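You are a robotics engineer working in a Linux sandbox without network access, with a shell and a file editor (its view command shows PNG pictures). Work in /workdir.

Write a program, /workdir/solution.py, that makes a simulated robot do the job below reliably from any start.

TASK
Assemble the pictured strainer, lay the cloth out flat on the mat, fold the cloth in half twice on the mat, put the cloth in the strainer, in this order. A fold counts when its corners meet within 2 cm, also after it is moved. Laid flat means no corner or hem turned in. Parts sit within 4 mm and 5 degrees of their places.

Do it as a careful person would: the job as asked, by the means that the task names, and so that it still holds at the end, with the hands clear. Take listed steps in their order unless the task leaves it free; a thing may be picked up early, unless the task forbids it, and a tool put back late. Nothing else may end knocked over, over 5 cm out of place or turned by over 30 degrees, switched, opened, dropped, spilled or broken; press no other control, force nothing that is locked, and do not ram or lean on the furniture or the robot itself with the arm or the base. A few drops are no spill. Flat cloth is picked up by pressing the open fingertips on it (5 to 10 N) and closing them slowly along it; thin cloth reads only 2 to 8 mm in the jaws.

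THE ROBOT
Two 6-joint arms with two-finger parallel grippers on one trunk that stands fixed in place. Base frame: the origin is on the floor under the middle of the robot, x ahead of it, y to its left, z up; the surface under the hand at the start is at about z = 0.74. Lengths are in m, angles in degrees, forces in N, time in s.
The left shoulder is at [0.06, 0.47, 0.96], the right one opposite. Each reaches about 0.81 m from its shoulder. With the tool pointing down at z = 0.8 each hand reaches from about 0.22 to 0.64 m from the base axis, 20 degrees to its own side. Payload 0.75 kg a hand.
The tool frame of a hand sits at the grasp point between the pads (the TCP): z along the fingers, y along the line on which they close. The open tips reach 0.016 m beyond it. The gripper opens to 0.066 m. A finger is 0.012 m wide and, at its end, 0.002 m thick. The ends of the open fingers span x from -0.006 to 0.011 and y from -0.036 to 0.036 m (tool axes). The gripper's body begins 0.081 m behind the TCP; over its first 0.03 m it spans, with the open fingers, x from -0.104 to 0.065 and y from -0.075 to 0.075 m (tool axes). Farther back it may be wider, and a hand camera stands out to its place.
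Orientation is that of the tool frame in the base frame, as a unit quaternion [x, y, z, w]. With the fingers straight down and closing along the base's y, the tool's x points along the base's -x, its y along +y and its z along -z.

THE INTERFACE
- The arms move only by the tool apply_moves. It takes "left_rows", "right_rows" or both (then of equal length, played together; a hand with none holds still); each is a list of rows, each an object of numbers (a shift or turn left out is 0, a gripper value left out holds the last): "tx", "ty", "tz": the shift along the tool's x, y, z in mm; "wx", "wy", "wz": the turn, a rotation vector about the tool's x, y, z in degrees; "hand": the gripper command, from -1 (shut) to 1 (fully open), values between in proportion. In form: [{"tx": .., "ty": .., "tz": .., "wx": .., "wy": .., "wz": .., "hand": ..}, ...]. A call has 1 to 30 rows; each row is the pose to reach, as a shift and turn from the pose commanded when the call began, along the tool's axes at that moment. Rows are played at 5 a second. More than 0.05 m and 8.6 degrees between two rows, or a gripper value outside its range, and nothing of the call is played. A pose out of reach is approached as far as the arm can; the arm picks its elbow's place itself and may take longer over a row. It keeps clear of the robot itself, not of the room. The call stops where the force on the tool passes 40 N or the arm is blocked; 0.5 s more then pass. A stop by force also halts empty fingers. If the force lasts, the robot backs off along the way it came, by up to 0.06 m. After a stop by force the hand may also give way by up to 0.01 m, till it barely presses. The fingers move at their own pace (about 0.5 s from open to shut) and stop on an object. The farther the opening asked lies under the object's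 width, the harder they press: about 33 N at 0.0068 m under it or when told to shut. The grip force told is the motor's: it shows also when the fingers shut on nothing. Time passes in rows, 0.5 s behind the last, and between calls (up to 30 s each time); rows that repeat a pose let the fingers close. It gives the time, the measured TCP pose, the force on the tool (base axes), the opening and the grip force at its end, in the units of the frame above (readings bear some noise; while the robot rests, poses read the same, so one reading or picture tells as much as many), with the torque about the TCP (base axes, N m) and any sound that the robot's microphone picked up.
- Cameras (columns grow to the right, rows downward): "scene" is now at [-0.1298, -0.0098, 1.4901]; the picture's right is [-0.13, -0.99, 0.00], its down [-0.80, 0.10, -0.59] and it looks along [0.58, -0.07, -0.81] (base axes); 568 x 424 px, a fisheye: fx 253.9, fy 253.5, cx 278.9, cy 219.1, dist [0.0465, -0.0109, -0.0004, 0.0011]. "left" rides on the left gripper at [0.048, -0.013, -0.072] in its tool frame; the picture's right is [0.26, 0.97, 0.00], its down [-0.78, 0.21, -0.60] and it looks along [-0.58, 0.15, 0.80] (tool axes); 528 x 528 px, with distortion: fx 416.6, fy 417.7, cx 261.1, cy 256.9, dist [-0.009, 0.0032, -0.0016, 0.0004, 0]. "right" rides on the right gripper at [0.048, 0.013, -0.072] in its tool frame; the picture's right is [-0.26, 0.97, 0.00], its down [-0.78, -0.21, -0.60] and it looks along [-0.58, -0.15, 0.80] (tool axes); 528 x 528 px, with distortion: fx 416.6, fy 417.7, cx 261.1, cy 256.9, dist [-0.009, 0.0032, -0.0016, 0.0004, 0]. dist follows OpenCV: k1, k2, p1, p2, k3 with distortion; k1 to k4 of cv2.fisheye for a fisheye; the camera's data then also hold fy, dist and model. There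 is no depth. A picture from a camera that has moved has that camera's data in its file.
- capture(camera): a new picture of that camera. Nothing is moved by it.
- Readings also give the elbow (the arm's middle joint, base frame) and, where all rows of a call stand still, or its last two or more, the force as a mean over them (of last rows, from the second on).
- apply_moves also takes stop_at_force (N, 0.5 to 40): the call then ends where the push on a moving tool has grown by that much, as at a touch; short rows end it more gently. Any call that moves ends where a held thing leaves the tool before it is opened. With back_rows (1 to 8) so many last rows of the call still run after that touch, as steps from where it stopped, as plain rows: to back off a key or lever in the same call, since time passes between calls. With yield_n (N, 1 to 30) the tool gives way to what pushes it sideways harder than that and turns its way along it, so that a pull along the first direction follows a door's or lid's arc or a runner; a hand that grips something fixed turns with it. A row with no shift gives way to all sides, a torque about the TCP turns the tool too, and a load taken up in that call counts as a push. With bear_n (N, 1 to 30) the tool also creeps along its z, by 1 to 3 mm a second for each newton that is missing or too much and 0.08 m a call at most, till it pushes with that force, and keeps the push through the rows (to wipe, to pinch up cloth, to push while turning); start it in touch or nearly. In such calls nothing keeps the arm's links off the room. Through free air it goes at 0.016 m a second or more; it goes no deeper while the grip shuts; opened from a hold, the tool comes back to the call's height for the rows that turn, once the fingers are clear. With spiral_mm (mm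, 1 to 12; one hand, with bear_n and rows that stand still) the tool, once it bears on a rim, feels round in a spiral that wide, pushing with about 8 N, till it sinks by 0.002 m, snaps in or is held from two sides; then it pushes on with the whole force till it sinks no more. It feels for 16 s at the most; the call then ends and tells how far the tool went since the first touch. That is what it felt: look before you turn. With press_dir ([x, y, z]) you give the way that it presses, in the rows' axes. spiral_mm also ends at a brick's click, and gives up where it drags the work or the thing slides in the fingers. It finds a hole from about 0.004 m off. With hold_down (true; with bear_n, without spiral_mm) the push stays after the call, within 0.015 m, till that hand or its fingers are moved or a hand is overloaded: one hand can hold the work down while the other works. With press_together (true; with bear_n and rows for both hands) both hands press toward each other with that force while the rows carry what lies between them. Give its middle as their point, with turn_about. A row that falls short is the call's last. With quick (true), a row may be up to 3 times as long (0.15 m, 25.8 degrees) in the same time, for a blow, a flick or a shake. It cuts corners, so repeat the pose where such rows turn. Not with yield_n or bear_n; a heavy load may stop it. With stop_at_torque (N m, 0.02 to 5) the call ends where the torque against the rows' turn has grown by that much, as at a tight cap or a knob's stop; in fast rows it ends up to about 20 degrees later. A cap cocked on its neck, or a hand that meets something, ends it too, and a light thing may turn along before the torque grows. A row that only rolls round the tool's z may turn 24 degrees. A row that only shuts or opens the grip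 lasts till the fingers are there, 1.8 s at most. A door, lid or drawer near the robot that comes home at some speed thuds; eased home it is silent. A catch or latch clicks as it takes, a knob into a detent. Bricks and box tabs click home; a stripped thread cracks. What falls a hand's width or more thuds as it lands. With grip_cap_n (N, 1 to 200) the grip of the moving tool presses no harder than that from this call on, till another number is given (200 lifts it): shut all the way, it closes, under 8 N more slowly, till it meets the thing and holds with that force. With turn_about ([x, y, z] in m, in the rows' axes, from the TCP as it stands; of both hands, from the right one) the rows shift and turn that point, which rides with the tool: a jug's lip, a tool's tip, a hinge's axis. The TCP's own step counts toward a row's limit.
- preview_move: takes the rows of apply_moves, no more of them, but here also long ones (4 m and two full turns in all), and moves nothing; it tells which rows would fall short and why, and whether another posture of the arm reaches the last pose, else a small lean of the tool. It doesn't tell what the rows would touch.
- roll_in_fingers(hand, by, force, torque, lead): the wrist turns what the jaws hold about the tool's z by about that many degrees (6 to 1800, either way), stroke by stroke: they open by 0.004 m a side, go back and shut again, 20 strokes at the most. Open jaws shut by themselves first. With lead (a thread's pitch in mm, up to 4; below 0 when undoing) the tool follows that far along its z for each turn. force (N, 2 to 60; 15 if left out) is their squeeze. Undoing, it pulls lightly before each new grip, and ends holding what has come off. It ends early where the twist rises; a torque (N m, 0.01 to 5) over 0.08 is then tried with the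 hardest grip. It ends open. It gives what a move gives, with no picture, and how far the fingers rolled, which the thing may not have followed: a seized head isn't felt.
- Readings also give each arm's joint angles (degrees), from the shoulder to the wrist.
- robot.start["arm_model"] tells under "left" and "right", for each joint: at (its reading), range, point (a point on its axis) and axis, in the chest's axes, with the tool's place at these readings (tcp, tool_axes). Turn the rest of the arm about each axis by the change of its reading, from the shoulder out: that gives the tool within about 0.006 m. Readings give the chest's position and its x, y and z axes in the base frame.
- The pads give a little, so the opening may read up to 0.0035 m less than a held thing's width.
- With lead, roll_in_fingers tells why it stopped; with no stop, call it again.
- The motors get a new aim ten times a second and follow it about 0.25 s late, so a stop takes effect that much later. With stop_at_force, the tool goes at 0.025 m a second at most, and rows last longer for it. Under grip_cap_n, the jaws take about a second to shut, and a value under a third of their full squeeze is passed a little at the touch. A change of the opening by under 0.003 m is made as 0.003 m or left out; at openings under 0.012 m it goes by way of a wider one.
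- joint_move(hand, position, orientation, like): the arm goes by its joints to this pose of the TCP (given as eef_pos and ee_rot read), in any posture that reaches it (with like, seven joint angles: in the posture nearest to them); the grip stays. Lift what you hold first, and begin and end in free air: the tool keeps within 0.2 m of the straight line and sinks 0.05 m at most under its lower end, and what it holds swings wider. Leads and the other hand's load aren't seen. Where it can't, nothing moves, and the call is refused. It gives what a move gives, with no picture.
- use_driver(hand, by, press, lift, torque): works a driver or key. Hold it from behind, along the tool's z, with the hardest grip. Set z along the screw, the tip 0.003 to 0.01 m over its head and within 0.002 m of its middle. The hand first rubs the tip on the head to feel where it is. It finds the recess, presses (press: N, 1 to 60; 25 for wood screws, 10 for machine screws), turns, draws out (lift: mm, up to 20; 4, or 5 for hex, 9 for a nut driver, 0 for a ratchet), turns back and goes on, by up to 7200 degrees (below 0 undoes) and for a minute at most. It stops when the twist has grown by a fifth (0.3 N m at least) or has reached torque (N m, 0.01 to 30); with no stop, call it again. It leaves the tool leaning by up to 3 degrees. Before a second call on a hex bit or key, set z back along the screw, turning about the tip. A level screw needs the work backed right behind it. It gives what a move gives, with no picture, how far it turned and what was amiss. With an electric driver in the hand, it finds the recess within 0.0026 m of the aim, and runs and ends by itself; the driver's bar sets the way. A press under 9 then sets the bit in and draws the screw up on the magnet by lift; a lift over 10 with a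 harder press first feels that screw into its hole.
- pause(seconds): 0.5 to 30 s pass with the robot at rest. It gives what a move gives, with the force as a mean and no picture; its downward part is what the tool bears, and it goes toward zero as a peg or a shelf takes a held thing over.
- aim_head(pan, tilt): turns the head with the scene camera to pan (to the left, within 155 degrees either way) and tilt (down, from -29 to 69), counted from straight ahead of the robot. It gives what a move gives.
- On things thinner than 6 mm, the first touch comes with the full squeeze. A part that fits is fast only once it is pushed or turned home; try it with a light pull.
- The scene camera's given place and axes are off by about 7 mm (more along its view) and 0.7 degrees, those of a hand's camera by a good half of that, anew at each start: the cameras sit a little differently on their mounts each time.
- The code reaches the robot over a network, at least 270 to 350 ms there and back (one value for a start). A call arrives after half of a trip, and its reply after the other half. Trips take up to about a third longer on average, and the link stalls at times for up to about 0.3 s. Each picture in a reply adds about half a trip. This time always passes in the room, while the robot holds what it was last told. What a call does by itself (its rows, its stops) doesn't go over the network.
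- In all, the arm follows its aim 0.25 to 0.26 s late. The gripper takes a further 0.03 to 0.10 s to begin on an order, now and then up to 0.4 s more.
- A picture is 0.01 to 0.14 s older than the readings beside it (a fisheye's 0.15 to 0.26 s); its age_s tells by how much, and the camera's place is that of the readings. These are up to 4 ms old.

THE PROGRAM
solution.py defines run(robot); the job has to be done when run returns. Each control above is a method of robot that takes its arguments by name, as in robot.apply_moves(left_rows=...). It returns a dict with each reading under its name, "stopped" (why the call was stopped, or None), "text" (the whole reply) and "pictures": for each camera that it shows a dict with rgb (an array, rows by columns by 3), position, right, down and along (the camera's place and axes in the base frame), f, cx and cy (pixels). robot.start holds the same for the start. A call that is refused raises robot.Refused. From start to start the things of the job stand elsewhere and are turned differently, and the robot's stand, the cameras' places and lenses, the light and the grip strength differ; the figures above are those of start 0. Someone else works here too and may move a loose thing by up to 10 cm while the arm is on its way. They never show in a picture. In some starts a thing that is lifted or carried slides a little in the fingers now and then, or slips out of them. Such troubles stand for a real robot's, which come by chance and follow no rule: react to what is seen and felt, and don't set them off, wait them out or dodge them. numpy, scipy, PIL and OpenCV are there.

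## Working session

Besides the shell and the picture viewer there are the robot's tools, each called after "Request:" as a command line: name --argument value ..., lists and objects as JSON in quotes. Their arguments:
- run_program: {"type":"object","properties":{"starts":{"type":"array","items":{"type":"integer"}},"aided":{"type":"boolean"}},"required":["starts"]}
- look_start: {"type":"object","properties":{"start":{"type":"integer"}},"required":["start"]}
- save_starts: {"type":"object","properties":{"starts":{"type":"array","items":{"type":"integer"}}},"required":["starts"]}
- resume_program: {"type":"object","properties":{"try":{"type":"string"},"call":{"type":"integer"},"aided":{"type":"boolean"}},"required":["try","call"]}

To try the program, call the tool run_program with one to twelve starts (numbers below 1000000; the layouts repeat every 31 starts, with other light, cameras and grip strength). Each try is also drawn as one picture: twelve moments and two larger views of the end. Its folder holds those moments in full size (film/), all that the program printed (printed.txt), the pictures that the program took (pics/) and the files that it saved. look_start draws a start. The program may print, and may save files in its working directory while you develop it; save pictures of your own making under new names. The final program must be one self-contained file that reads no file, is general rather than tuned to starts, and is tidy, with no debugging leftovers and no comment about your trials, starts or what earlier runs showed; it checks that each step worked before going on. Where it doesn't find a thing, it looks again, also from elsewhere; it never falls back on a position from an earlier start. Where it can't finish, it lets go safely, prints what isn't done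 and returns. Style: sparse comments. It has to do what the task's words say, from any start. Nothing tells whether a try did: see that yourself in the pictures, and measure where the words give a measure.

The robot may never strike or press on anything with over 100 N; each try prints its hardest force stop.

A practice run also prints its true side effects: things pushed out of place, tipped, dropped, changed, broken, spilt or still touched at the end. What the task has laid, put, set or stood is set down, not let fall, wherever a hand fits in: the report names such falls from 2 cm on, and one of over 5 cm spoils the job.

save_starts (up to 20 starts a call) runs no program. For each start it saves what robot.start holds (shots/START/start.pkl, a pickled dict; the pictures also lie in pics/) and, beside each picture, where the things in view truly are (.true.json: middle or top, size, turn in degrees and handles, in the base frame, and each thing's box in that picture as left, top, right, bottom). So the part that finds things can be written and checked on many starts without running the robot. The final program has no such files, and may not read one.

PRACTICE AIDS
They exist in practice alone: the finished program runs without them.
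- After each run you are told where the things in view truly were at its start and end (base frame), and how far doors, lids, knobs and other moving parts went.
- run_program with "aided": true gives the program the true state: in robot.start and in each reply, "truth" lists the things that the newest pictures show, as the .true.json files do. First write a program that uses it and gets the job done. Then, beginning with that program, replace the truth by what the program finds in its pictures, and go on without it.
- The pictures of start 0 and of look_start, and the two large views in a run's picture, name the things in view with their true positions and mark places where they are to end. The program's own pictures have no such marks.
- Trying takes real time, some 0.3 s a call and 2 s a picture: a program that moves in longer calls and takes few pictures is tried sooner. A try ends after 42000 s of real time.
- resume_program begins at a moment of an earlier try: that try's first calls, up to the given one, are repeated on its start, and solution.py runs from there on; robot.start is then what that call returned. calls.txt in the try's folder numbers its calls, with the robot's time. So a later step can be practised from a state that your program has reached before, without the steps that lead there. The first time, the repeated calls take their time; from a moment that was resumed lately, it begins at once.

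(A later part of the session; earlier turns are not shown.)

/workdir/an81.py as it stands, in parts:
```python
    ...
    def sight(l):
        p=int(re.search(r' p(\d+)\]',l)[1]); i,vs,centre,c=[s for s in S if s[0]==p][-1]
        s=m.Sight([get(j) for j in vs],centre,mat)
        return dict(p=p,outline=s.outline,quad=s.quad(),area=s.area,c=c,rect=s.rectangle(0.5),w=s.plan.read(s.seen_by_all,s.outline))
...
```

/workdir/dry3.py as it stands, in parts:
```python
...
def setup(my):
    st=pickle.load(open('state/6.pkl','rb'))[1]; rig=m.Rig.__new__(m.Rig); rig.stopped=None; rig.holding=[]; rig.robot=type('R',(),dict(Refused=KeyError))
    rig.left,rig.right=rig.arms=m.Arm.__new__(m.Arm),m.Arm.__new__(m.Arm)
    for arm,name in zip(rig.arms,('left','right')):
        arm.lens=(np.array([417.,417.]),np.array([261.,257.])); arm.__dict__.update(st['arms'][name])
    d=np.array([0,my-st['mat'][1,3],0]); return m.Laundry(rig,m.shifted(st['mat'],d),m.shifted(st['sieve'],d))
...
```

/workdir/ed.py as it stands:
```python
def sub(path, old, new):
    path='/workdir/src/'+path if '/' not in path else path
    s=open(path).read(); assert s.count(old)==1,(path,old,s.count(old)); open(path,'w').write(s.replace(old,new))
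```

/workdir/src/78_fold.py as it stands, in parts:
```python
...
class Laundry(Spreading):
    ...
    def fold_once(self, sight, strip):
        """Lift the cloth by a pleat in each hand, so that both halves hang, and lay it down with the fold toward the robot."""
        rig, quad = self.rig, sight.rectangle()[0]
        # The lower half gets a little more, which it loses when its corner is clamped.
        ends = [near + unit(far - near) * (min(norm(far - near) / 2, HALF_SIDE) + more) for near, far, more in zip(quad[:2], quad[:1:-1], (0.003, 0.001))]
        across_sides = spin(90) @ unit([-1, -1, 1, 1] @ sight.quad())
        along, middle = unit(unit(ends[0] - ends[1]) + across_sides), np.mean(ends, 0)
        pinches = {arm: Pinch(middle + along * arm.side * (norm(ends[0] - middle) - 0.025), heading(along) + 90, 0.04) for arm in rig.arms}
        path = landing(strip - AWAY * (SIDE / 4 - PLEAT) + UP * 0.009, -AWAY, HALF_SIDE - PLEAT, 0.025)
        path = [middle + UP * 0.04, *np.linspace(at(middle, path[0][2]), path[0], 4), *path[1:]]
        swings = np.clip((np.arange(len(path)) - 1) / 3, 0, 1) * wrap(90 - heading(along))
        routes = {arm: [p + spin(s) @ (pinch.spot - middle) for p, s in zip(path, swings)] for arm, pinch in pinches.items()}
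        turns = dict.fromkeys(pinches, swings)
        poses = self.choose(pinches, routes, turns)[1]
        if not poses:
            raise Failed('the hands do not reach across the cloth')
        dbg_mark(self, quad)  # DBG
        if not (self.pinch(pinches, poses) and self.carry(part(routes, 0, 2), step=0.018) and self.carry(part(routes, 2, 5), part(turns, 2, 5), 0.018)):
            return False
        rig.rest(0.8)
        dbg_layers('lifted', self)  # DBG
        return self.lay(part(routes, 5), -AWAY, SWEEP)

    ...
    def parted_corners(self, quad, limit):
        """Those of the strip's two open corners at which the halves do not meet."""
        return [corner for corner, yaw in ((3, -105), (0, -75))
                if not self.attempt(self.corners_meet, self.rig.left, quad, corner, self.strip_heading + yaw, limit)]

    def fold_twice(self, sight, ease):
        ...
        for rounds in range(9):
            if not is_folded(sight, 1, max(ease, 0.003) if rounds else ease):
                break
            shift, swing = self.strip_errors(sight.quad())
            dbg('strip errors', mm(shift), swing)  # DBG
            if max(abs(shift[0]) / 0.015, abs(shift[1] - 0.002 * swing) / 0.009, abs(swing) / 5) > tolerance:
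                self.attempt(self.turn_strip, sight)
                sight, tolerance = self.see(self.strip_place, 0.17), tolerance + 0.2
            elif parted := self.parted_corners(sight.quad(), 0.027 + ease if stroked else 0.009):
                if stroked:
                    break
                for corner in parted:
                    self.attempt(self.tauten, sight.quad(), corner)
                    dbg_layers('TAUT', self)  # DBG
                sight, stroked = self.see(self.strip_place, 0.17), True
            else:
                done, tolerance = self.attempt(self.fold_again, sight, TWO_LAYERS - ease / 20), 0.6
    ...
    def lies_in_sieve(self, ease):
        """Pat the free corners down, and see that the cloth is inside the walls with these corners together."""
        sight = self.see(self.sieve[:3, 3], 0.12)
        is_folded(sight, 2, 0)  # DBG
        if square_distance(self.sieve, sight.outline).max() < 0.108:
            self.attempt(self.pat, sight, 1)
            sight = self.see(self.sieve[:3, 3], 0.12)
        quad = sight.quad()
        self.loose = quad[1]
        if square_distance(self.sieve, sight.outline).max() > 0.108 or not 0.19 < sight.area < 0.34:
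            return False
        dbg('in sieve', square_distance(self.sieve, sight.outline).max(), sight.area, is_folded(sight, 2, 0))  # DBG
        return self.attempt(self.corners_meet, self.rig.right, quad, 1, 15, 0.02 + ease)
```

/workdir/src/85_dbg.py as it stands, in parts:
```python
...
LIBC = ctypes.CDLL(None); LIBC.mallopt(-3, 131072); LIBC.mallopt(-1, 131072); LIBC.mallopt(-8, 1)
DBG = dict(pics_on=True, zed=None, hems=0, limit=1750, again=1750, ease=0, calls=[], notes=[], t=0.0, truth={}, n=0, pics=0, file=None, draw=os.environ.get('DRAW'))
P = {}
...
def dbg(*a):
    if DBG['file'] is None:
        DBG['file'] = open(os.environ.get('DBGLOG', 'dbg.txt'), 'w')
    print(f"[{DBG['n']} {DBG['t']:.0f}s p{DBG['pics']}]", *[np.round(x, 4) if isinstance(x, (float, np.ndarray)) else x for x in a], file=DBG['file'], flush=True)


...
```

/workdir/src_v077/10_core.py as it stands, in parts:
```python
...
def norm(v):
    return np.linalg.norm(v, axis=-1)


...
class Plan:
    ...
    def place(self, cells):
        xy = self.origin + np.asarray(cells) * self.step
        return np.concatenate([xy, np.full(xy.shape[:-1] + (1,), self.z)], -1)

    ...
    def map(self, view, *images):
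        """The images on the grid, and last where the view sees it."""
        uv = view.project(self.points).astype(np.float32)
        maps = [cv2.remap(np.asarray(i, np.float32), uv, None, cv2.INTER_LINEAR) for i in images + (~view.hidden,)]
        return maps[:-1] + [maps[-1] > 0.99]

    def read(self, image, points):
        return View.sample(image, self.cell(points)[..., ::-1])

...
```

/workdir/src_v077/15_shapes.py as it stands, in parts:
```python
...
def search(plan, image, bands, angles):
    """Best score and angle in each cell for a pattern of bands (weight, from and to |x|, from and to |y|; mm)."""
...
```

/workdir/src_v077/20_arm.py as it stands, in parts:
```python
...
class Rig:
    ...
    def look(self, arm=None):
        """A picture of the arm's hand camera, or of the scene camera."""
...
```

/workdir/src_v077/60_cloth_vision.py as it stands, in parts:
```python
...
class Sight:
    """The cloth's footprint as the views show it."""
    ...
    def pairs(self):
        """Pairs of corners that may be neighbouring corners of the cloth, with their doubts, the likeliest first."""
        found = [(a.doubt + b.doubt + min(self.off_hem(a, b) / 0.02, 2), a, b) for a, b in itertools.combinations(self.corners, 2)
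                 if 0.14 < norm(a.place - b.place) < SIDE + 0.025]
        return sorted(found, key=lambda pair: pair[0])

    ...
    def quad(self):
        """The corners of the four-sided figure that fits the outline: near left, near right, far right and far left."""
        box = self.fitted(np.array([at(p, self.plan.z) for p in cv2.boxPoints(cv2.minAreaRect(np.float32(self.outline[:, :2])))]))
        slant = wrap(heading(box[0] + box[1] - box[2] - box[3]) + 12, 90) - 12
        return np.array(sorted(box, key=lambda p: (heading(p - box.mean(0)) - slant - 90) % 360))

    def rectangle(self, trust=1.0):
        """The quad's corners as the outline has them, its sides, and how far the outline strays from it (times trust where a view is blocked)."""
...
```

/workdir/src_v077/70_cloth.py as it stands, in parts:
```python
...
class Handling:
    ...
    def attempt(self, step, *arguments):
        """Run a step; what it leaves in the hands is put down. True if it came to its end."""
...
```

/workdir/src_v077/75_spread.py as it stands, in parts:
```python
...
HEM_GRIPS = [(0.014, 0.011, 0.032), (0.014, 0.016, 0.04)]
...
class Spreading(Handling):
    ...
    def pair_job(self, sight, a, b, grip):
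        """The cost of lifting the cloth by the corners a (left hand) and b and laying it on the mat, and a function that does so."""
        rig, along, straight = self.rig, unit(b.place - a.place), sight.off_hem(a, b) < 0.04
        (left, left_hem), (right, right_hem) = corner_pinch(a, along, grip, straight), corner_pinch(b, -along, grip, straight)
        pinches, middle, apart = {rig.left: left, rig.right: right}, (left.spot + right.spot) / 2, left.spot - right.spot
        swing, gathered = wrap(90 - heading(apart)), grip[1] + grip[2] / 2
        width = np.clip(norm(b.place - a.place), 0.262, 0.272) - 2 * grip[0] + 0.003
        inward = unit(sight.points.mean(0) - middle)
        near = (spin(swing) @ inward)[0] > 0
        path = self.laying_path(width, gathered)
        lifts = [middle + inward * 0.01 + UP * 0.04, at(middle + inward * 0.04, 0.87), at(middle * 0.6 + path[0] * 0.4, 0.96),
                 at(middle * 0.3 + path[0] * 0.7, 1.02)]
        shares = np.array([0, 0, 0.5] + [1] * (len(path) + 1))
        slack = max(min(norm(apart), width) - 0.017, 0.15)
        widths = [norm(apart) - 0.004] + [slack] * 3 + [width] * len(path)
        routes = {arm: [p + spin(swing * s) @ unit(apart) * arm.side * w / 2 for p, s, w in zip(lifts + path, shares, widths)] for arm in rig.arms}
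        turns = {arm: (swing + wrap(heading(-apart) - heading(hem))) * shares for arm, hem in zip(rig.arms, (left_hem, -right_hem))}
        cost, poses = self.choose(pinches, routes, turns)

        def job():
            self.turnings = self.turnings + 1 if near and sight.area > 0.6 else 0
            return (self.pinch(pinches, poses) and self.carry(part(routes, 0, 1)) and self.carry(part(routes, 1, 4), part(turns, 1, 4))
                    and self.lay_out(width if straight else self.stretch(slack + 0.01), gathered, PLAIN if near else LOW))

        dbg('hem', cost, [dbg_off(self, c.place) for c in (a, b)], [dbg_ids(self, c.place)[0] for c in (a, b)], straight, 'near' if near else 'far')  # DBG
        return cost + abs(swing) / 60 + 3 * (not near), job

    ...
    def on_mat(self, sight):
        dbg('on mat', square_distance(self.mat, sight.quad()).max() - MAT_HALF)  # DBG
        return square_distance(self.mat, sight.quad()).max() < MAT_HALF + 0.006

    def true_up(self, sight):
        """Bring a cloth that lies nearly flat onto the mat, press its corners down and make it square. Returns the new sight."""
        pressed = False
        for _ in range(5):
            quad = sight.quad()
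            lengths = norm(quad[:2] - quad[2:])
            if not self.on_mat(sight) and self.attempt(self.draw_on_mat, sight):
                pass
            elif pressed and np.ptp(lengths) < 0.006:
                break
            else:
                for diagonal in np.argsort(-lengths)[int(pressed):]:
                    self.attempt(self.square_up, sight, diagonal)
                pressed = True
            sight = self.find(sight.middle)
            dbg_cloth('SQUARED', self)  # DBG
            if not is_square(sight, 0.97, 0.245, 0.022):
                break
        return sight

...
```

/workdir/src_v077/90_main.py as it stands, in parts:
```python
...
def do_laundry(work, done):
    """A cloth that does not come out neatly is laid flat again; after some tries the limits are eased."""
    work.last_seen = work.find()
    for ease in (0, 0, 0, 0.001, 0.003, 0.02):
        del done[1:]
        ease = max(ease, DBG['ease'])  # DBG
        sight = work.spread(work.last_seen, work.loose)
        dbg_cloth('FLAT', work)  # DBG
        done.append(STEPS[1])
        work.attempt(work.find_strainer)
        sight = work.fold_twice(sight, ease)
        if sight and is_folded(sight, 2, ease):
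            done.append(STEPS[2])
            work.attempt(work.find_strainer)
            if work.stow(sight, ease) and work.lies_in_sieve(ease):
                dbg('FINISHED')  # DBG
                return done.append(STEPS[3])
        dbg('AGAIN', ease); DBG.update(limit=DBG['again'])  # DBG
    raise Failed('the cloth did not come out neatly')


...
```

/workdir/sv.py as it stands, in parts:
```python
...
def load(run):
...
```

View /workdir/v/a.png

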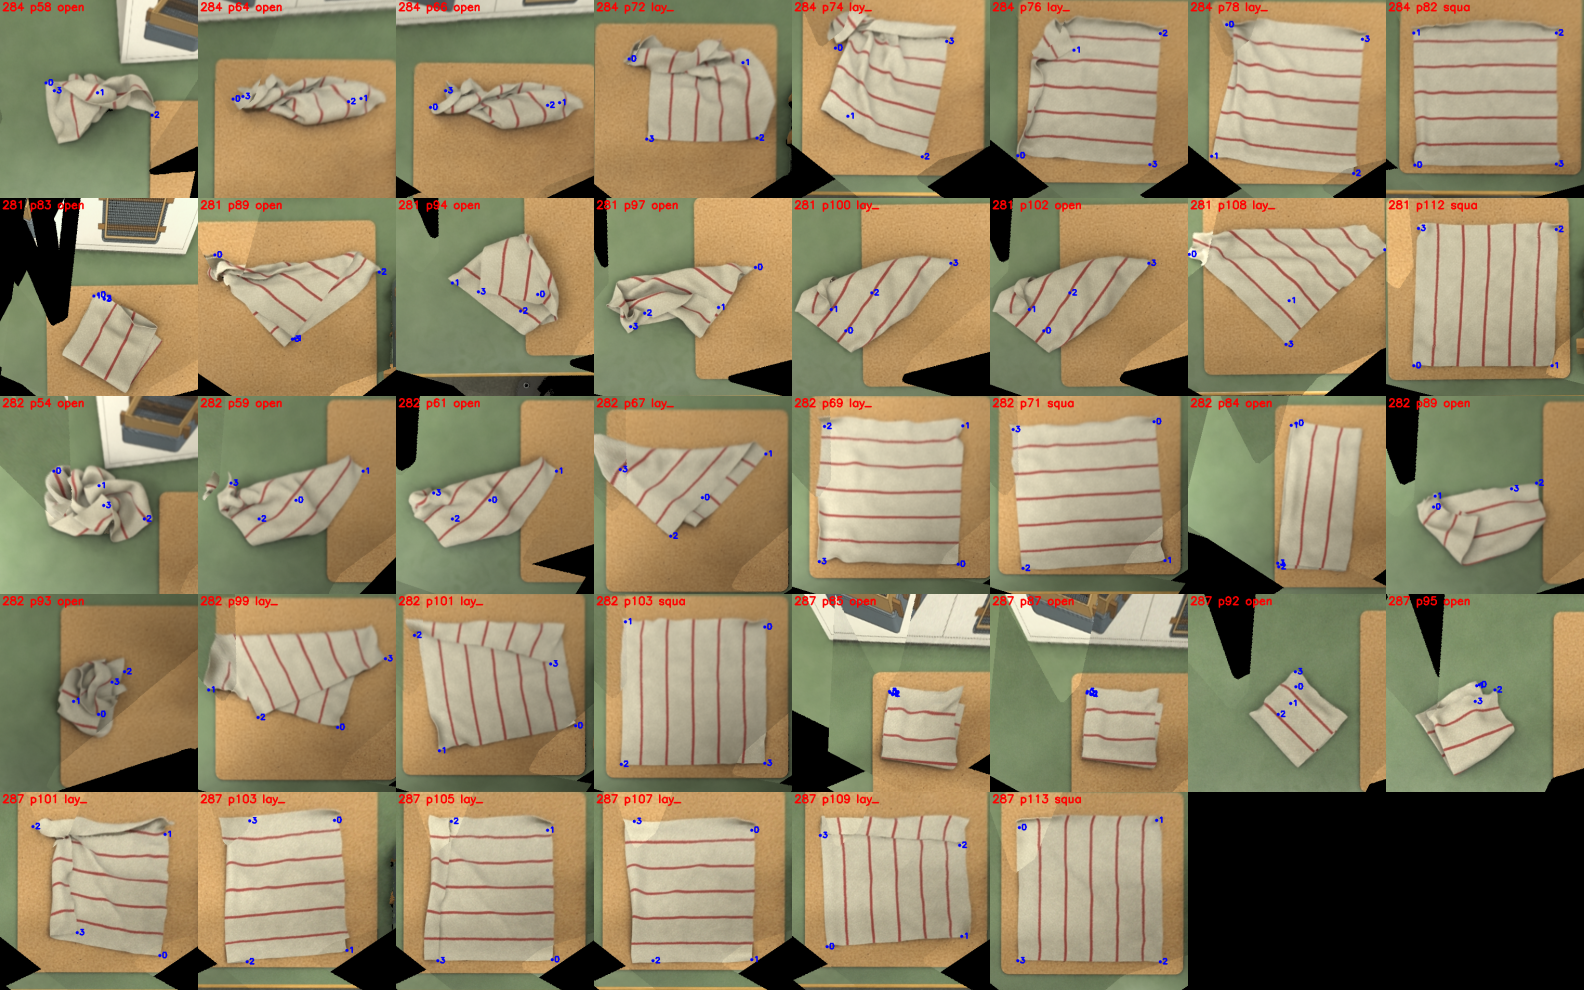

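```bash
cd /workdir && cat src/70_cloth.py | sed -n '1,330p' | grep -v "# DBG" | sed -n '/    def choose/,/    def pinch/p;/    def drag/,$p'; head -40 dry8.py
```

```text
    def choose(self, pinches, routes=None, turns=None):
        """The cost and the poses of the best way to make the pinches and then follow the routes."""
        options = {(arm, flip): self.grips(arm, pinch, flip) for arm, pinch in pinches.items() for flip in (90, -90)}
        best = np.inf, None
        for flips in itertools.product((90, -90), repeat=len(pinches)):
            for cost, poses in itertools.islice(pairings({arm: options[arm, flip] for arm, flip in zip(pinches, flips)}), 0, 12, 4):
                if cost < best[0] and self.way_up(poses):
                    cost += self.plan(poses, routes, turns)[0] if routes else 0
                    best = min(best, (cost, poses), key=lambda b: b[0])
                    if cost < np.inf:
                        break
        return best

    # ------------------------------------------------------------ touching

    def way_up(self, poses, sweep=np.zeros(3)):
        """Routes that take the hands from these poses, after a level sweep, up to a safe height."""
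        routes = {}
        for arm, T in poses.items():
            p, back = tips(T) + sweep, at(-T[:3, 2], 0)
            routes[arm] = [p, p + back * 0.02 + UP * 0.035, at(p + back * 0.06, max(SAFE_HEIGHT, p[2] + 0.06))][0 if sweep.any() else 1:]
        return self.plan(poses, routes)[1]

    def come_down(self, poses, ends, openings):
        """Bring the hands from above, the way they would leave the poses, to the ends; a hand that has no part makes room."""
        rig, above = self.rig, self.way_up(poses)
        if not above:
            raise Failed('the hands do not get down to the cloth')
        if len(poses) + len(rig.holding) == 1:
            rig.park(rig.other(*poses))
        rig.go(stage(above, -1), openings)
        return rig.follow({arm: [above[arm][0], T] for arm, T in ends.items()}, 0.025)

    def pinch(self, pinches, poses, least=FIRM, tries=3, most=FULL_OPEN):
    def drag(self, routes, opening):
        """Press the fingertips on the cloth at the first poses and draw it through the others, making up for the arms' lag."""
        rig, arms, begin = self.rig, list(routes), stage(routes, 0)
        done = self.come_down(begin, {arm: shifted(T, UP * 0.016) for arm, T in begin.items()}, opening)
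        rig.settle(arms, 0.002, 1, 2)
        lead = dict.fromkeys(arms, np.zeros(3))
        for i in [*range(len(routes[arms[0]])), -1]:
            poses = stage(routes, i)
            done = done and rig.follow({arm: [shifted(T, lead[arm])] for arm, T in poses.items()}, 0.008, forces=dict.fromkeys(arms, -4.5 * UP))
            lead = {arm: np.clip(lead[arm] + 0.5 * at(tips(T) - tips(arm.tool()), 0), -0.015, 0.015) for arm, T in poses.items()}
        rig.follow({arm: [shifted(arm.tool(), UP * z) for z in (0.002, 0.02)] for arm in arms}, 0.01)
        self.withdraw(arms)
        return done

    def draw(self, spots, middles, swings):
        """Draw the cloth with a shut hand on each spot, so that its middle passes through the points, turned by the swings."""
        pinches = {arm: Pinch(spot, heading(spot - middles[0]), 0, slack=90) for arm, spot in spots.items()}
        points = {arm: [at(p + spin(s) @ (spot - middles[0]), MAT_TOP + 0.008) for p, s in zip(middles[1:], swings[1:])] for arm, spot in spots.items()}
        turns = dict.fromkeys(spots, swings[1:])
        poses = self.choose(pinches, points, turns)[1]
        if not poses:
            raise Failed('the hands do not reach across the cloth')
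        routes = self.plan(poses, points, turns)[1]
        return self.drag({arm: [standing(at(tips(T), MAT_TOP + 0.002), T[:3, :3], 0.004) for T in [poses[arm]] + route] for arm, route in routes.items()}, 0.0)

    def gather(self, pinches, poses):
        """Press the open fingertips down and close them slowly."""
        rig, arms = self.rig, list(poses)
        rig.settle(arms, 0.002, 1, 2)
        if not rig.follow({arm: [shifted(T, -UP * 0.001)] for arm, T in poses.items()}, 0.006):
            return False
        rig.play({arm: [arm.goal] * 2 for arm in arms}, None, {arm: np.outer([0.5, 1], -pinches[arm].press * UP) for arm in arms})
        shares = np.linspace(0, 1, 6)[1:]
        slides = {arm: toward(pinches[arm].closing) * pinches[arm].slide for arm in arms}
        routes = {arm: [shifted(T, slides[arm] * s) for s in shares] for arm, T in poses.items()}
        forces = {arm: 50 * slides[arm] - pinches[arm].press * UP for arm in arms}
        widths = {arm: pinch.opening * (1 - shares) for arm, pinch in pinches.items()}
        done = rig.play(rig.lines(routes, 0.05), widths, forces)
        if not done and 'left the tool' in rig.stopped:
            # A first wrinkle that slips from between the fingers ends the call early.
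            done = rig.follow(part(routes, -1), widths={arm: widths[arm][-1] for arm in arms}, forces=forces)
        return done

    def has_cloth(self):
        return not self.rig.stopped and all(arm.width > EMPTY for arm in self.rig.holding)

    def held_at(self):
        return {arm: tips(arm.tool(arm.goal)) for arm in self.rig.holding}

    def carry(self, routes, turns=None, step=0.025, lean=0):
        """Take the fingertips through the routes. True if the cloth is still held at the end."""
        planned = self.plan({arm: arm.tool(arm.goal) for arm in routes}, routes, turns, lean)[1]
        if not planned:
            raise Failed('the hands do not reach the cloth\'s place')
        self.rig.follow(planned, step)
        return self.has_cloth()

    def release(self, style=PLAIN, way=np.zeros(3), keep=()):
        """Open while the hands move along way, which unrolls the pinched hem, and rise. The arms in keep hold on."""
        rig = self.rig
        poses, rig.holding = {arm: arm.tool(arm.goal) for arm in rig.holding if arm not in keep}, list(keep)
        way = way * (style.sweep > 0)
        ends = self.plan(poses, {arm: [tips(T) + way * style.opening / 2 + UP * style.lift] for arm, T in poses.items()})[1]
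        paths = rig.lines({arm: [nudged(T, difference(ends[arm][0] if ends else T, T) * s) for s in (1 / 3, 2 / 3, 1)] for arm, T in poses.items()}, 0.05)
        rig.play(paths, {arm: np.linspace(0, style.opening, len(path) + 1)[1:] for arm, path in paths.items()})
        self.withdraw(list(poses), way * style.sweep)

    def withdraw(self, arms, sweep=np.zeros(3)):
        poses = {arm: arm.tool(arm.goal) for arm in arms}
        straight = {arm: [shifted(T, UP * 0.1)] for arm, T in poses.items()}
        self.rig.follow(self.way_up(poses, sweep) or self.way_up(poses) or straight, 0.018)

from dry3 import *
import os
mys=[float(a) for a in sys.argv[1:] if a[-1].isdigit() and a[0] in '-0'] or (-0.05,0,0.05,0.1); names=[a for a in sys.argv[1:] if a[0].isalpha()]
m.edge_offset=lambda v,p,w,l:float(os.environ.get('HEM' if l<.01 else 'AIM',0))
m.corner_spread=lambda v,q:0.005
for my in mys:
    w=setup(my); p=w.place; nxt=[None]; m.Sight=lambda *a,**k:nxt[0]
    def corner(k):
        def f():
            way=np.array([0,1.,0]); sd=np.cross(m.UP,way); tip=np.array([0.42,min(my,-.01)+k,0])
            kite=made([q[:2] for q in(tip,tip+(way+sd)*.08,tip+way*.3,tip+(way-sd)*.08)])
            tri=made([(p[0]+.05,p[1]+.17),(p[0]-.15,p[1]+0.0),(p[0]+.05,p[1]-.17)]); flat=made(rect(p,.135,.135,2)); seq=iter([kite,kite,tri,flat,flat])
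            m.Sight=lambda *a,**k:next(seq)
            w.look(np.array([0.6,my+0.33,0.74])); return w.open_out(made([(0.68,my+0.38),(0.58,my+0.39),(0.55,my+0.3),(0.57,my+0.25),(0.6,my+0.23),(0.66,my+0.27)]).corners,False)
        return f
    def hem(poly,k=0):
        s=made(poly); w.look(s.middle); return w.lay_by_corners(s,[q for q in s.pairs() if not k or (q[1].place+q[2].place)[0]*k>2*k*s.middle[0]+.1][:3],m.HEM_GRIPS[0])
    def sq(k):
        def f():
            q=np.array(rect(p,.135,.135,2)); q[2:,1]+=0.02*(1-2*k); w.look(p); return w.square_up(made(q),k)
        return f
    strip=p-m.AWAY*.03
    s0=made(rect(strip,.069,.137,1)); shift,swing=w.strip_errors(s0.quad()); c=strip+shift
    H=w.strip_heading
    s1=lambda d=(0,0,0),a=0:made(rect(c+d,.137,.069,H+a))
    pk=lambda c,a:made(rect(c,.069,.069,a)); c2=c+m.toward(H)*.06+m.toward(H+90)*.006; c3=w.packet_place
    def st(d,a):
        w.look(c3,.12); s=pk(c3+d,a); return w.lift_into_sieve(s,.003)
    def two(d=(0,0,0),a=0,least=.002):
        w.look(c,.17); after=s1(np.array(d)+m.toward(H+90)*(.03-d[1]+.002*a)*.5,a-(.03-d[1]+.002*a)*260); m.Sight=lambda *a,**k:after; return w.fold_again(s1(d,a),least)
    steps=dict(corner=corner(0),tri=lambda:hem([(0.30,my+0.2),(0.30,my-0.12),(0.385,my-0.173),(0.53,my+0.057)]),far=lambda:hem(rect(p,.135,.135),1),near=lambda:hem(rect(p,.135,.135),-1),
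        sq0=sq(0),sq1=sq(1),
        **{f'onmat_{i}':(lambda d=d:(w.look(p),w.draw_on_mat(made(rect(p+d,.136,.136,4))))[1]) for i,d in enumerate([(-.04,0,0),(0,.04,0),(0,-.04,0),(.04,0,0)])},
        one=lambda:(w.look(p),w.fold_once(made(rect(p,.136,.136,2)),strip))[1],
        turn=lambda:(w.look(strip,.17),w.turn_strip(s0))[1],
        turn_2=lambda:(w.look(strip,.17),w.turn_strip(made(rect(strip+[.012,.01,0],.069,.137,-4))))[1],
        turn_3=lambda:(w.look(strip,.17),w.turn_strip(made(rect(strip-[.012,.01,0],.069,.137,5))))[1],
        turn_b=lambda:(w.look(c,.17),w.turn_strip(s1((.012,0,0),6)))[1],
        two=two,
        two_l=lambda:two((.01,.016,0),4.5),two_r=lambda:two((-.01,-.016,0),-4.5),two_f=lambda:two((.015,-.005,0),-4.5),two_n=lambda:two((-.015,0.005,0),4.5),
```

```bash
cd /workdir && python3 build.py src/90_main.py && cat > an106.py <<'E'
import sys,sv,re,numpy as np,dry3
m=sv.m; M=dry3.m
for x in (m,M): x.dbg=lambda *a:None; x.dbg_sight=lambda s:None
M.dbg_off=lambda *a:0; M.dbg_ids=lambda *a:[0]
for spec in sys.argv[1:]:
    run,r=spec.split(':'); mat,get,S=sv.load(run); w=dry3.setup(round(mat[1,3]*20)/20)
    for p in map(int,r.split(',')):
        i,vs,centre,c=[s for s in S if s[0]<=p][-1]
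        s=m.Sight([get(j) for j in vs],centre,mat); q=s.quad(); nm=lambda k:'NL NR FR FL'.split()[np.argmin(m.norm(q-k.place))]
        print(run,p,round(s.area,2),np.round(s.rectangle()[1]*1000),[(nm(k),round(float(k.doubt),1),int(m.norm((c-k.place)[:,:2]).min()*1000)) for k in s.corners])
        w.look(s.middle)
        print('    ',[(nm(l)+nm(r),round(float(d),1),round(float(w.pair_job(s,l,r,m.HEM_GRIPS[0])[0]),1)) for d,a,b in s.pairs()[:3] for l,r in((a,b),(b,a)) if l.place[1]>r.place[1]-.08])
E
python3 an106.py 077_start280:59,61,63,65,67,69,71 077_start287:101,103,105,107 077_start284:76,78 2>&1 | tail -30
```

```text
077_start280 59 0.83 [217. 255. 245. 257.] [('NL', 1.4, 1), ('NR', 1.5, 54), ('FR', 2.0, 20), ('FL', 2.7, 12)]
Traceback (most recent call last):
  File "/workdir/an106.py", line 11, in <module>
    w.look(s.middle)
    ~~~~~~^^^^^^^^^^
  File "/workdir/solution.py", line 1831, in look
    return Sight([self.rig.look(arm) for arm in options], centre, self.mat)
  File "/workdir/solution.py", line 1610, in __init__
    hands = cv2.morphologyEx(np.uint8(view.dark), cv2.MORPH_OPEN, disc(6))
                                      ^^^^^^^^^
AttributeError: 'bool' object has no attribute 'dark'
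```

```bash
cd /workdir && sed -i 's/^M.dbg_off=/RealSight=m.Sight; M.Sight=lambda *a,**k:None; M.dbg_off=/; s/s=m.Sight(/s=RealSight(/' an106.py && python3 an106.py 077_start280:59,61,63,65,67,69,71 077_start287:101,103,105,107 077_start284:76,78 2>&1 | tail -30
```

```text
077_start280 59 0.83 [217. 255. 245. 257.] [('NL', 1.4, 1), ('NR', 1.5, 54), ('FR', 2.0, 20), ('FL', 2.7, 12)]
     [('NRFR', 4.1, inf), ('FRNR', 4.1, 12.2), ('NLNR', 4.9, 2.8), ('NLFL', 5.0, inf), ('FLNL', 5.0, inf)]
077_start280 61 0.83 [248. 248. 246. 243.] [('NL', 1.2, 3), ('NR', 3.8, 24), ('FL', 4.5, 36), ('FR', 5.5, 67)]
     [('NLFL', 6.0, inf), ('FLNL', 6.0, inf), ('NLNR', 6.3, 2.2), ('NRFR', 11.3, inf), ('FRNR', 11.3, inf)]
077_start280 63 0.8 [218. 268. 241. 235.] [('NL', 1.3, 0), ('NR', 1.5, 53), ('FL', 4.3, 38), ('FR', 4.5, 11), ('FL', 5.7, 40)]
     [('NLNR', 4.8, 2.9), ('NRFR', 6.5, 7.7), ('FRNR', 6.5, 11.6), ('NLFL', 7.4, inf), ('FLNL', 7.4, inf)]
077_start280 65 0.9 [255. 266. 223. 283.] [('NL', 1.4, 2), ('NR', 3.5, 23), ('FL', 3.9, 27), ('FR', 4.5, 56)]
     [('NLFL', 6.3, inf), ('FLNL', 6.3, inf), ('NLNR', 6.4, 2.1), ('NRFR', 9.3, 11.8), ('FRNR', 9.3, inf)]
077_start280 67 0.87 [220. 261. 250. 271.] [('NR', 2.0, 54), ('NL', 2.1, 4), ('FR', 4.0, 20), ('FL', 4.8, 43), ('FL', 4.8, 24)]
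     [('NLNR', 6.1, 2.8), ('NRFR', 6.4, 8.1), ('FRNR', 6.4, 12.9), ('NLFL', 7.3, inf), ('FLNL', 7.3, inf)]
077_start280 69 0.91 [249. 262. 246. 283.] [('NL', 1.2, 1), ('NR', 2.9, 17), ('FL', 4.7, 36), ('FR', 5.0, 55), ('FL', 5.6, 21)]
     [('NLNR', 5.1, 2.3), ('NLFL', 7.7, inf), ('FLNL', 7.7, inf), ('NLFL', 7.9, inf), ('FLNL', 7.9, inf)]
077_start280 71 0.86 [220. 259. 248. 272.] [('NR', 1.7, 56), ('NL', 1.9, 1), ('FR', 4.1, 26), ('FL', 4.5, 21), ('FL', 4.6, 53), ('FL', 5.2, 48), ('FL', 5.8, 40), ('FL', 6.2, 35), ('FL', 6.4, 29)]
     [('NLNR', 5.6, 2.9), ('NRFR', 6.3, inf), ('FRNR', 6.3, inf), ('NLFL', 6.7, inf), ('FLNL', 6.7, inf)]
077_start287 101 0.74 [215. 252. 224. 229.] [('NR', 1.0, 1), ('NL', 3.5, 53), ('FL', 3.9, 1), ('FR', 4.1, 27)]
     [('NLNR', 6.4, 2.4), ('NRFR', 6.6, 6.8), ('FRNR', 6.6, inf), ('FLFR', 8.7, 5.7)]
077_start287 103 0.86 [235. 276. 216. 274.] [('NR', 1.0, 3), ('FL', 1.6, 57), ('NL', 1.9, 38), ('FR', 4.1, 18)]
     [('FLNL', 4.4, 4.1), ('NLFL', 4.4, 12.2), ('NLNR', 4.9, 2.1), ('NRFR', 5.4, 8.6), ('FRNR', 5.4, inf)]
077_start287 105 0.9 [250. 277. 224. 273.] [('NL', 1.4, 26), ('NR', 1.5, 1), ('FL', 1.9, 47), ('FR', 4.7, 15)]
     [('NLFL', 4.0, inf), ('FLNL', 4.0, 4.9), ('NLNR', 4.1, 1.7), ('NRFR', 6.6, 7.5), ('FRNR', 6.6, inf)]
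077_start287 107 0.9 [225. 278. 251. 268.] [('NL', 1.0, 42), ('NR', 1.5, 0), ('FL', 1.7, 24), ('FR', 4.0, 14)]
     [('NLFL', 3.4, inf), ('FLNL', 3.4, 3.9), ('NLNR', 4.5, 2.0), ('NRFR', 5.9, 7.2), ('FRNR', 5.9, inf)]
077_start284 76 0.89 [245. 271. 242. 265.] [('NR', 1.3, 0), ('NL', 3.0, 9), ('FR', 4.4, 10), ('FL', 4.8, 74)]
     [('NLNR', 5.2, 1.7), ('NRFR', 6.2, 6.4), ('FRNR', 6.2, inf), ('NLFL', 9.2, inf), ('FLNL', 9.2, 8.9)]
077_start284 78 0.98 [275. 280. 235. 273.] [('NR', 0.9, 0), ('NL', 1.1, 3), ('FL', 3.2, 10), ('FR', 4.4, 12)]
     [('NLNR', 2.4, 1.8), ('NRFR', 5.4, 7.1), ('FRNR', 5.4, inf), ('NLFL', 6.2, inf), ('FLNL', 6.2, 7.1)]
```

```bash
cd /workdir && cat > an107.py <<'E'
import sys,sv,re,numpy as np,glob
m=sv.m; m.dbg=lambda *a:None; m.dbg_sight=lambda s:None
for pat in sys.argv[1:]:
  for d in sorted(glob.glob(f'runs/{pat}*')):
    run=d[5:]; L=open(d+'/dbg.txt').read().split('\n'); out=[]
    try: mat,get,S=sv.load(run)
    except Exception as e: continue
    for k,l in enumerate(L):
        if '] STATE' in l and 'area' in L[k+1]:
            p=int(re.search(r' p(\d+)\]',l).group(1)); area=float(L[k+1].split()[-1]); step=next((x.split()[-1][:1] for x in L[k:] if 'STEP' in x),'')
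            t=f'{step}{area*100:.0f}'
            if area>0.6 and step=='l':
                i,vs,centre,c=[s for s in S if s[0]<=p][-1]; s=m.Sight([get(j) for j in vs],centre,mat); q=s.quad()
                a,b=(min(s.corners,key=lambda k:m.norm(k.place-x)) for x in q[:2])
                t+=f'({m.norm(a.place-b.place)*1000:.0f})'
            out.append(t)
        if '] FLAT' in l: out.append('|')
    print(run[-3:],' '.join(out),flush=True)
E
(python3 an107.py 069 070 071 072 > /tmp/a1.txt 2>&1 &  python3 an107.py 073 074 077 > /tmp/a2.txt 2>&1; wait; cat /tmp/a1.txt /tmp/a2.txt)
```

```text
192 o24 l84(275) s102 | o29 50
193 o27 l93(274) s105 |
194 o37 l92(273) s105 | o28 o42 91
196 o26 l94(277) s104 | o28 o28 o27 25
197 o25 l86(271) s105 |
198 o26 o53 l91(274) s104 | 52
199 o26 l83(277) s104 |
200 o28 l100(272) s104 | o29 73
201 o35 l102(278) s106 |
217 
219 o27 l77(219) l84(208) l79(172) l94(277) l96(274) l96(274) s106 |
220 o31 l70(269) s106 |
221 o29 l94(273) l94(276) s105 l95(280) s105 |
222 o24 o43 l44 l87(275) s104 |
223 o24 l81(274) s104 |
231 o27 o50 l59 l60(161) o48 l63(156) l86(252) l99(259) s100 l96(274) s104 | 54
219 o28 o27 o24 o35 l102(267) s103 |
224 o27 l89(276) s106 |
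225 o38 l94(276) s106 |
226 o28 l83(275) s106 |
227 o26 l74(262) l93(255) s103 |
228 o25 l91(273) s105 | o51 l63(173) d102 s106 |
229 o26 l83(276) s105 |
230 o25 o43 o42 o27 o35 o44 o25 l82(277) l92(259) s105 |
232 o35 l79(226) l99(275) s106 |
248 o29 l90(275) s105 | o55 l93(273) l105(391) s105 | o54 l86(359) l82(0) l91(233) 92
249 o33 l98(274) s104 |
250 o28 o34 l92(277) s106 |
251 o32 l38 o36 l59 l91(275) l93(268) s104 | o53 l85(278) s102 |
252 o28 o21 o40 l51 l103(275) s103 l95(273) s103 |
253 o24 l43 l105(275) l95(272) s105 l95(276) s106 l96(280) s106 | o52 l64(160) s102
254 o24 l70(273) s104 |
262 o28 l87(276) l95(263) s105 | o24 o29 o38 l59 o58 l51 100
255 o27 l94(276) s105 | o27 o30 o50 l87(275) l104(265) s105 | o52 l87(246) s102 l103(388) l93(271) l95(275) l95(270) l97(275) l97(274) l97(277) l96(271) 105
256 o38 l54 l93(271) s105 | o27 o29 o48 o65 o28 o24 o37 l46 o45 l91(255) l99(248) 100
257 o28 l85(263) s105 |
258 o26 o41 o39 l103(388) s103 l95(273) s105 | o28 o28 l91(273) l95(267) s105 |
259 o25 l85(274) s105 |
260 
261 o27 l64(273) l88(270) s104 | o53 l88(274) s105 | o54 o43 l86(265) s104 | o52 o44 96
263 o34 l90(267) s105 |
279 o29 l66(265) s103 |
280 o33 l60(205) l84(220) l83(250) l80(221) l90(247) l88(218) l92(254) l87(220) o84 o42 l72(266) l90(253) l102(275) l89(266) s106 l95(273) s106 l93(277) 97
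281 o27 l83(273) s104 | o28 o43 o34 o33 l41 o41 l66(277) s101 |
282 o32 o40 o39 l50 l103(270) s106 | o53 o37 o20 l61(259) l86(263) s106 |
283 o29 l93(272) s105 |
284 o24 o25 o24 l56 l67(218) l90(259) l98(274) s103 |
285 o24 l89(276) s106 | o52 l83(273) s106 |
286 o27 l78(276) s105 |
287 o38 l91(264) s105 | o27 o27 o25 o27 l75(216) l86(230) l90(248) l90(232) l90(261) s105 |
288 o27 l102(275) s104 | o28 l64(259) s104 |
```

```bash
cd /workdir && grep -E "square\?|SQUARED" runs/077_start280/dbg.txt | cut -c1-150 | head -20; grep -n "PLAIN\|LOW\b\|SWEEP" src/70_cloth.py | head; sed -n '/    def smooth(/,/    def drag/p' src/70_cloth.py
```

```text
[592 1349s p89] square? 1.0183 [276. 255. 277. 291.] 0.019 [19, 4, 18, 4]
[631 1456s p93] square? 1.0555 [279. 275. 277. 276.] 0.0167 [17, 3, 12, 2]
[647 1492s p97] SQUARED open 0.97 top 0.76 [[308, -171, 1], [322, 95, 13], [573, 117, 10], [566, -150, 16]] sides [267 252 267 259]
[647 1492s p97] square? 1.049 [274. 278. 277. 277.] 0.0136 [14, 2, 10, 2]
[652 1502s p99] SQUARED open 0.97 top 0.76 [[308, -171, 1], [322, 95, 13], [573, 117, 10], [566, -150, 16]] sides [267 252 267 259]
[652 1502s p99] square? 1.0611 [278. 277. 278. 274.] 0.0148 [14, 3, 12, 3]
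[659 1515s p103] SQUARED open 0.97 top 0.76 [[308, -171, 1], [322, 95, 13], [573, 117, 10], [566, -150, 16]] sides [267 252 267 259]
[659 1515s p103] square? 1.0502 [274. 278. 277. 278.] 0.0133 [13, 1, 11, 3]
[664 1526s p105] SQUARED open 0.97 top 0.76 [[308, -171, 1], [322, 95, 13], [573, 117, 10], [566, -150, 16]] sides [267 252 267 259]
[664 1526s p105] square? 1.0623 [278. 277. 277. 275.] 0.0148 [15, 2, 12, 2]
[671 1539s p109] SQUARED open 0.97 top 0.76 [[308, -171, 1], [322, 95, 13], [573, 117, 10], [566, -150, 16]] sides [267 252 267 259]
[671 1539s p109] square? 1.0495 [273. 277. 278. 278.] 0.0134 [13, 1, 10, 3]
[671 1539s p109] square? 1.0495 [273. 277. 278. 278.] 0.0134 [13, 1, 10, 3]
[709 1643s p113] square? 1.055 [278. 275. 277. 277.] 0.0161 [16, 4, 12, 2]
[722 1675s p115] SQUARED open 0.97 top 0.761 [[319, -171, 1], [327, 93, 8], [580, 117, 11], [572, -149, 17]] sides [264 254 266 254]
[722 1675s p115] square? 1.0495 [272. 276. 277. 280.] 0.0133 [13, 2, 11, 1]
[722 1675s p115] square? 1.0495 [272. 276. 277. 280.] 0.0133 [13, 2, 11, 1]
15:PLAIN, LOW, SWEEP = Release(0, 0.03, 0, 0), Release(0, 0.04, 0, -0.007), Release(30, 0.016, 0.028, 0.005)
316:    def release(self, style=PLAIN, way=np.zeros(3), keep=()):
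    def smooth(self, strokes, height, run_up=STROKE):
        """Stroke outward over a corner with each shut hand, at that height, press it down and draw it on by the stroke's slide."""
        rig, begin = self.rig, self.choose({arm: stroke._replace(slide=stroke.slide + run_up) for arm, stroke in strokes.items()})[1]
        if not begin:
            raise Failed('the hands do not reach the cloth\'s corners')
        poses = {arm: shifted(T, toward(strokes[arm].closing) * run_up) for arm, T in begin.items()}
        done = self.come_down(begin, {arm: shifted(T, UP * (height + 0.008)) for arm, T in begin.items()}, 0.0)
        rig.settle(list(poses), 0.002, 1, 2)
        done = done and rig.follow({arm: [shifted(T, UP * height) for T in (begin[arm], poses[arm])] for arm in poses}, 0.007) and self.gather(strokes, poses)
        self.withdraw(list(poses))
        return done

    def smooth_singly(self, stroke, height):
        arm = min(self.rig.arms, key=lambda arm: self.choose({arm: stroke._replace(slide=STROKE)})[0])
        return self.smooth({arm: stroke}, height)

    def drag(self, routes, opening):
```

```bash
cd /workdir && python3 - <<'E'
from ed import sub
sub('75_spread.py',"""        return cost + abs(swing) / 60 + 3 * (not near), job""","""        # A hem that is turned in at the side stays so, however often the cloth is turned end over end.
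        futile = self.turnings > 0 and sight.area > 0.7 and abs(swing) < 45 and norm(b.place - a.place) < 0.251
        return cost + abs(swing) / 60 + 3 * (not near) + 20 * futile, job""")
sub('75_spread.py',"""        pressed = False
        for _ in range(5):""","""        pressed, reached = False, True
        for _ in range(5):""")
sub('75_spread.py',"""            if not self.on_mat(sight) and self.attempt(self.draw_on_mat, sight):
                pass
            elif pressed and np.ptp(lengths) < 0.006:
                break
            else:
                for diagonal in np.argsort(-lengths)[int(pressed):]:
                    self.attempt(self.square_up, sight, diagonal)
                pressed = True""","""            if not (reached and self.on_mat(sight)) and self.attempt(self.draw_on_mat, sight):
                pressed, reached = pressed and reached, True
            elif pressed and (np.ptp(lengths) < 0.006 or not reached):
                break
            else:
                reached = all([self.attempt(self.square_up, sight, diagonal) for diagonal in np.argsort(-lengths)[int(pressed):]])
                pressed = True""")
sub('78_fold.py',"(0.003, 0.001))]","(0.006, 0))]")
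sub('78_fold.py',"""        return [corner for corner, yaw in ((3, -105), (0, -75))
                if not self.attempt(self.corners_meet, self.rig.left, quad, corner, self.strip_heading + yaw, limit)]""","""        return [corner for corner, yaw, least in ((3, -105, 0.009), (0, -75, 0.015))
                if not self.attempt(self.corners_meet, self.rig.left, quad, corner, self.strip_heading + yaw, max(limit, least))]""")
sub('78_fold.py',"0.027 + ease if stroked else 0.009","0.027 + ease if stroked else 0")
sub('78_fold.py',"quad, 1, 15, 0.02 + ease)","quad, 1, 15, 0.0185 + ease)")
sub('90_main.py',"(0, 0, 0, 0.001, 0.003, 0.02)","(0, 0.001, 0.003, 0.02)")
E
sed -i 's/limit=1750, again=1750/limit=1300, again=1300/' src/85_dbg.py; sh dd.sh one two near far onmat 2>&1 | awk '{print $1,$2,$3,$8,$9,$10,$11}' | column -c 200; AIM=-0.012 timeout 200 python3 dry8.py 0.1 two | cut -c1-100
```

```text
0.1 two True rows 164 cpu 1.3 {'jump': 0.225, 'gap': 0.04}
0.1 two_l True rows 167 cpu 1.3 {'jump': 0.23, 'gap': 0.019}
0.1 two_r True rows 171 cpu 1.3 {'jump': 0.221, 'gap': 0.026}
0.1 two_f True rows 168 cpu 1.5 {'jump': 0.226, 'gap': 0.009}
0.1 two_n True rows 174 cpu 1.1 {'jump': 0.191, 'gap': 0.01}
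0.1 two_back False rows 86 cpu 0.7 {'jump': 0.225, 'gap': 0.023}bash: column: command not found
```

```bash
cd /workdir && cat /tmp/d1.txt /tmp/d2.txt | awk '{printf "%s %s %s; ", $1,$2,$3}'; python3 build.py src/90_main.py
```

```text
-0.05 far True; -0.05 near True; -0.05 onmat_0 True; -0.05 onmat_1 FAILED; -0.05 onmat_2 True; -0.05 onmat_3 True; -0.05 one True; -0.05 two True; -0.05 two_l True; -0.05 two_r True; -0.05 two_f True; -0.05 two_n True; -0.05 two_back False; 0.0 far True; 0.0 near True; 0.0 onmat_0 True; 0.0 onmat_1 FAILED; 0.0 onmat_2 True; 0.0 onmat_3 True; 0.0 one True; 0.0 two True; 0.0 two_l True; 0.0 two_r True; 0.0 two_f True; 0.0 two_n True; 0.0 two_back False; 0.05 far True; 0.05 near True; 0.05 onmat_0 True; 0.05 onmat_1 True; 0.05 onmat_2 True; 0.05 onmat_3 True; 0.05 one True; 0.05 two True; 0.05 two_l True; 0.05 two_r True; 0.05 two_f True; 0.05 two_n True; 0.05 two_back False; 0.1 far FAILED; 0.1 near True; 0.1 onmat_0 True; 0.1 onmat_1 True; 0.1 onmat_2 True; 0.1 onmat_3 True; 0.1 one True; 0.1 two True; 0.1 two_l True; 0.1 two_r True; 0.1 two_f True; 0.1 two_n True; 0.1 two_back False; 
```

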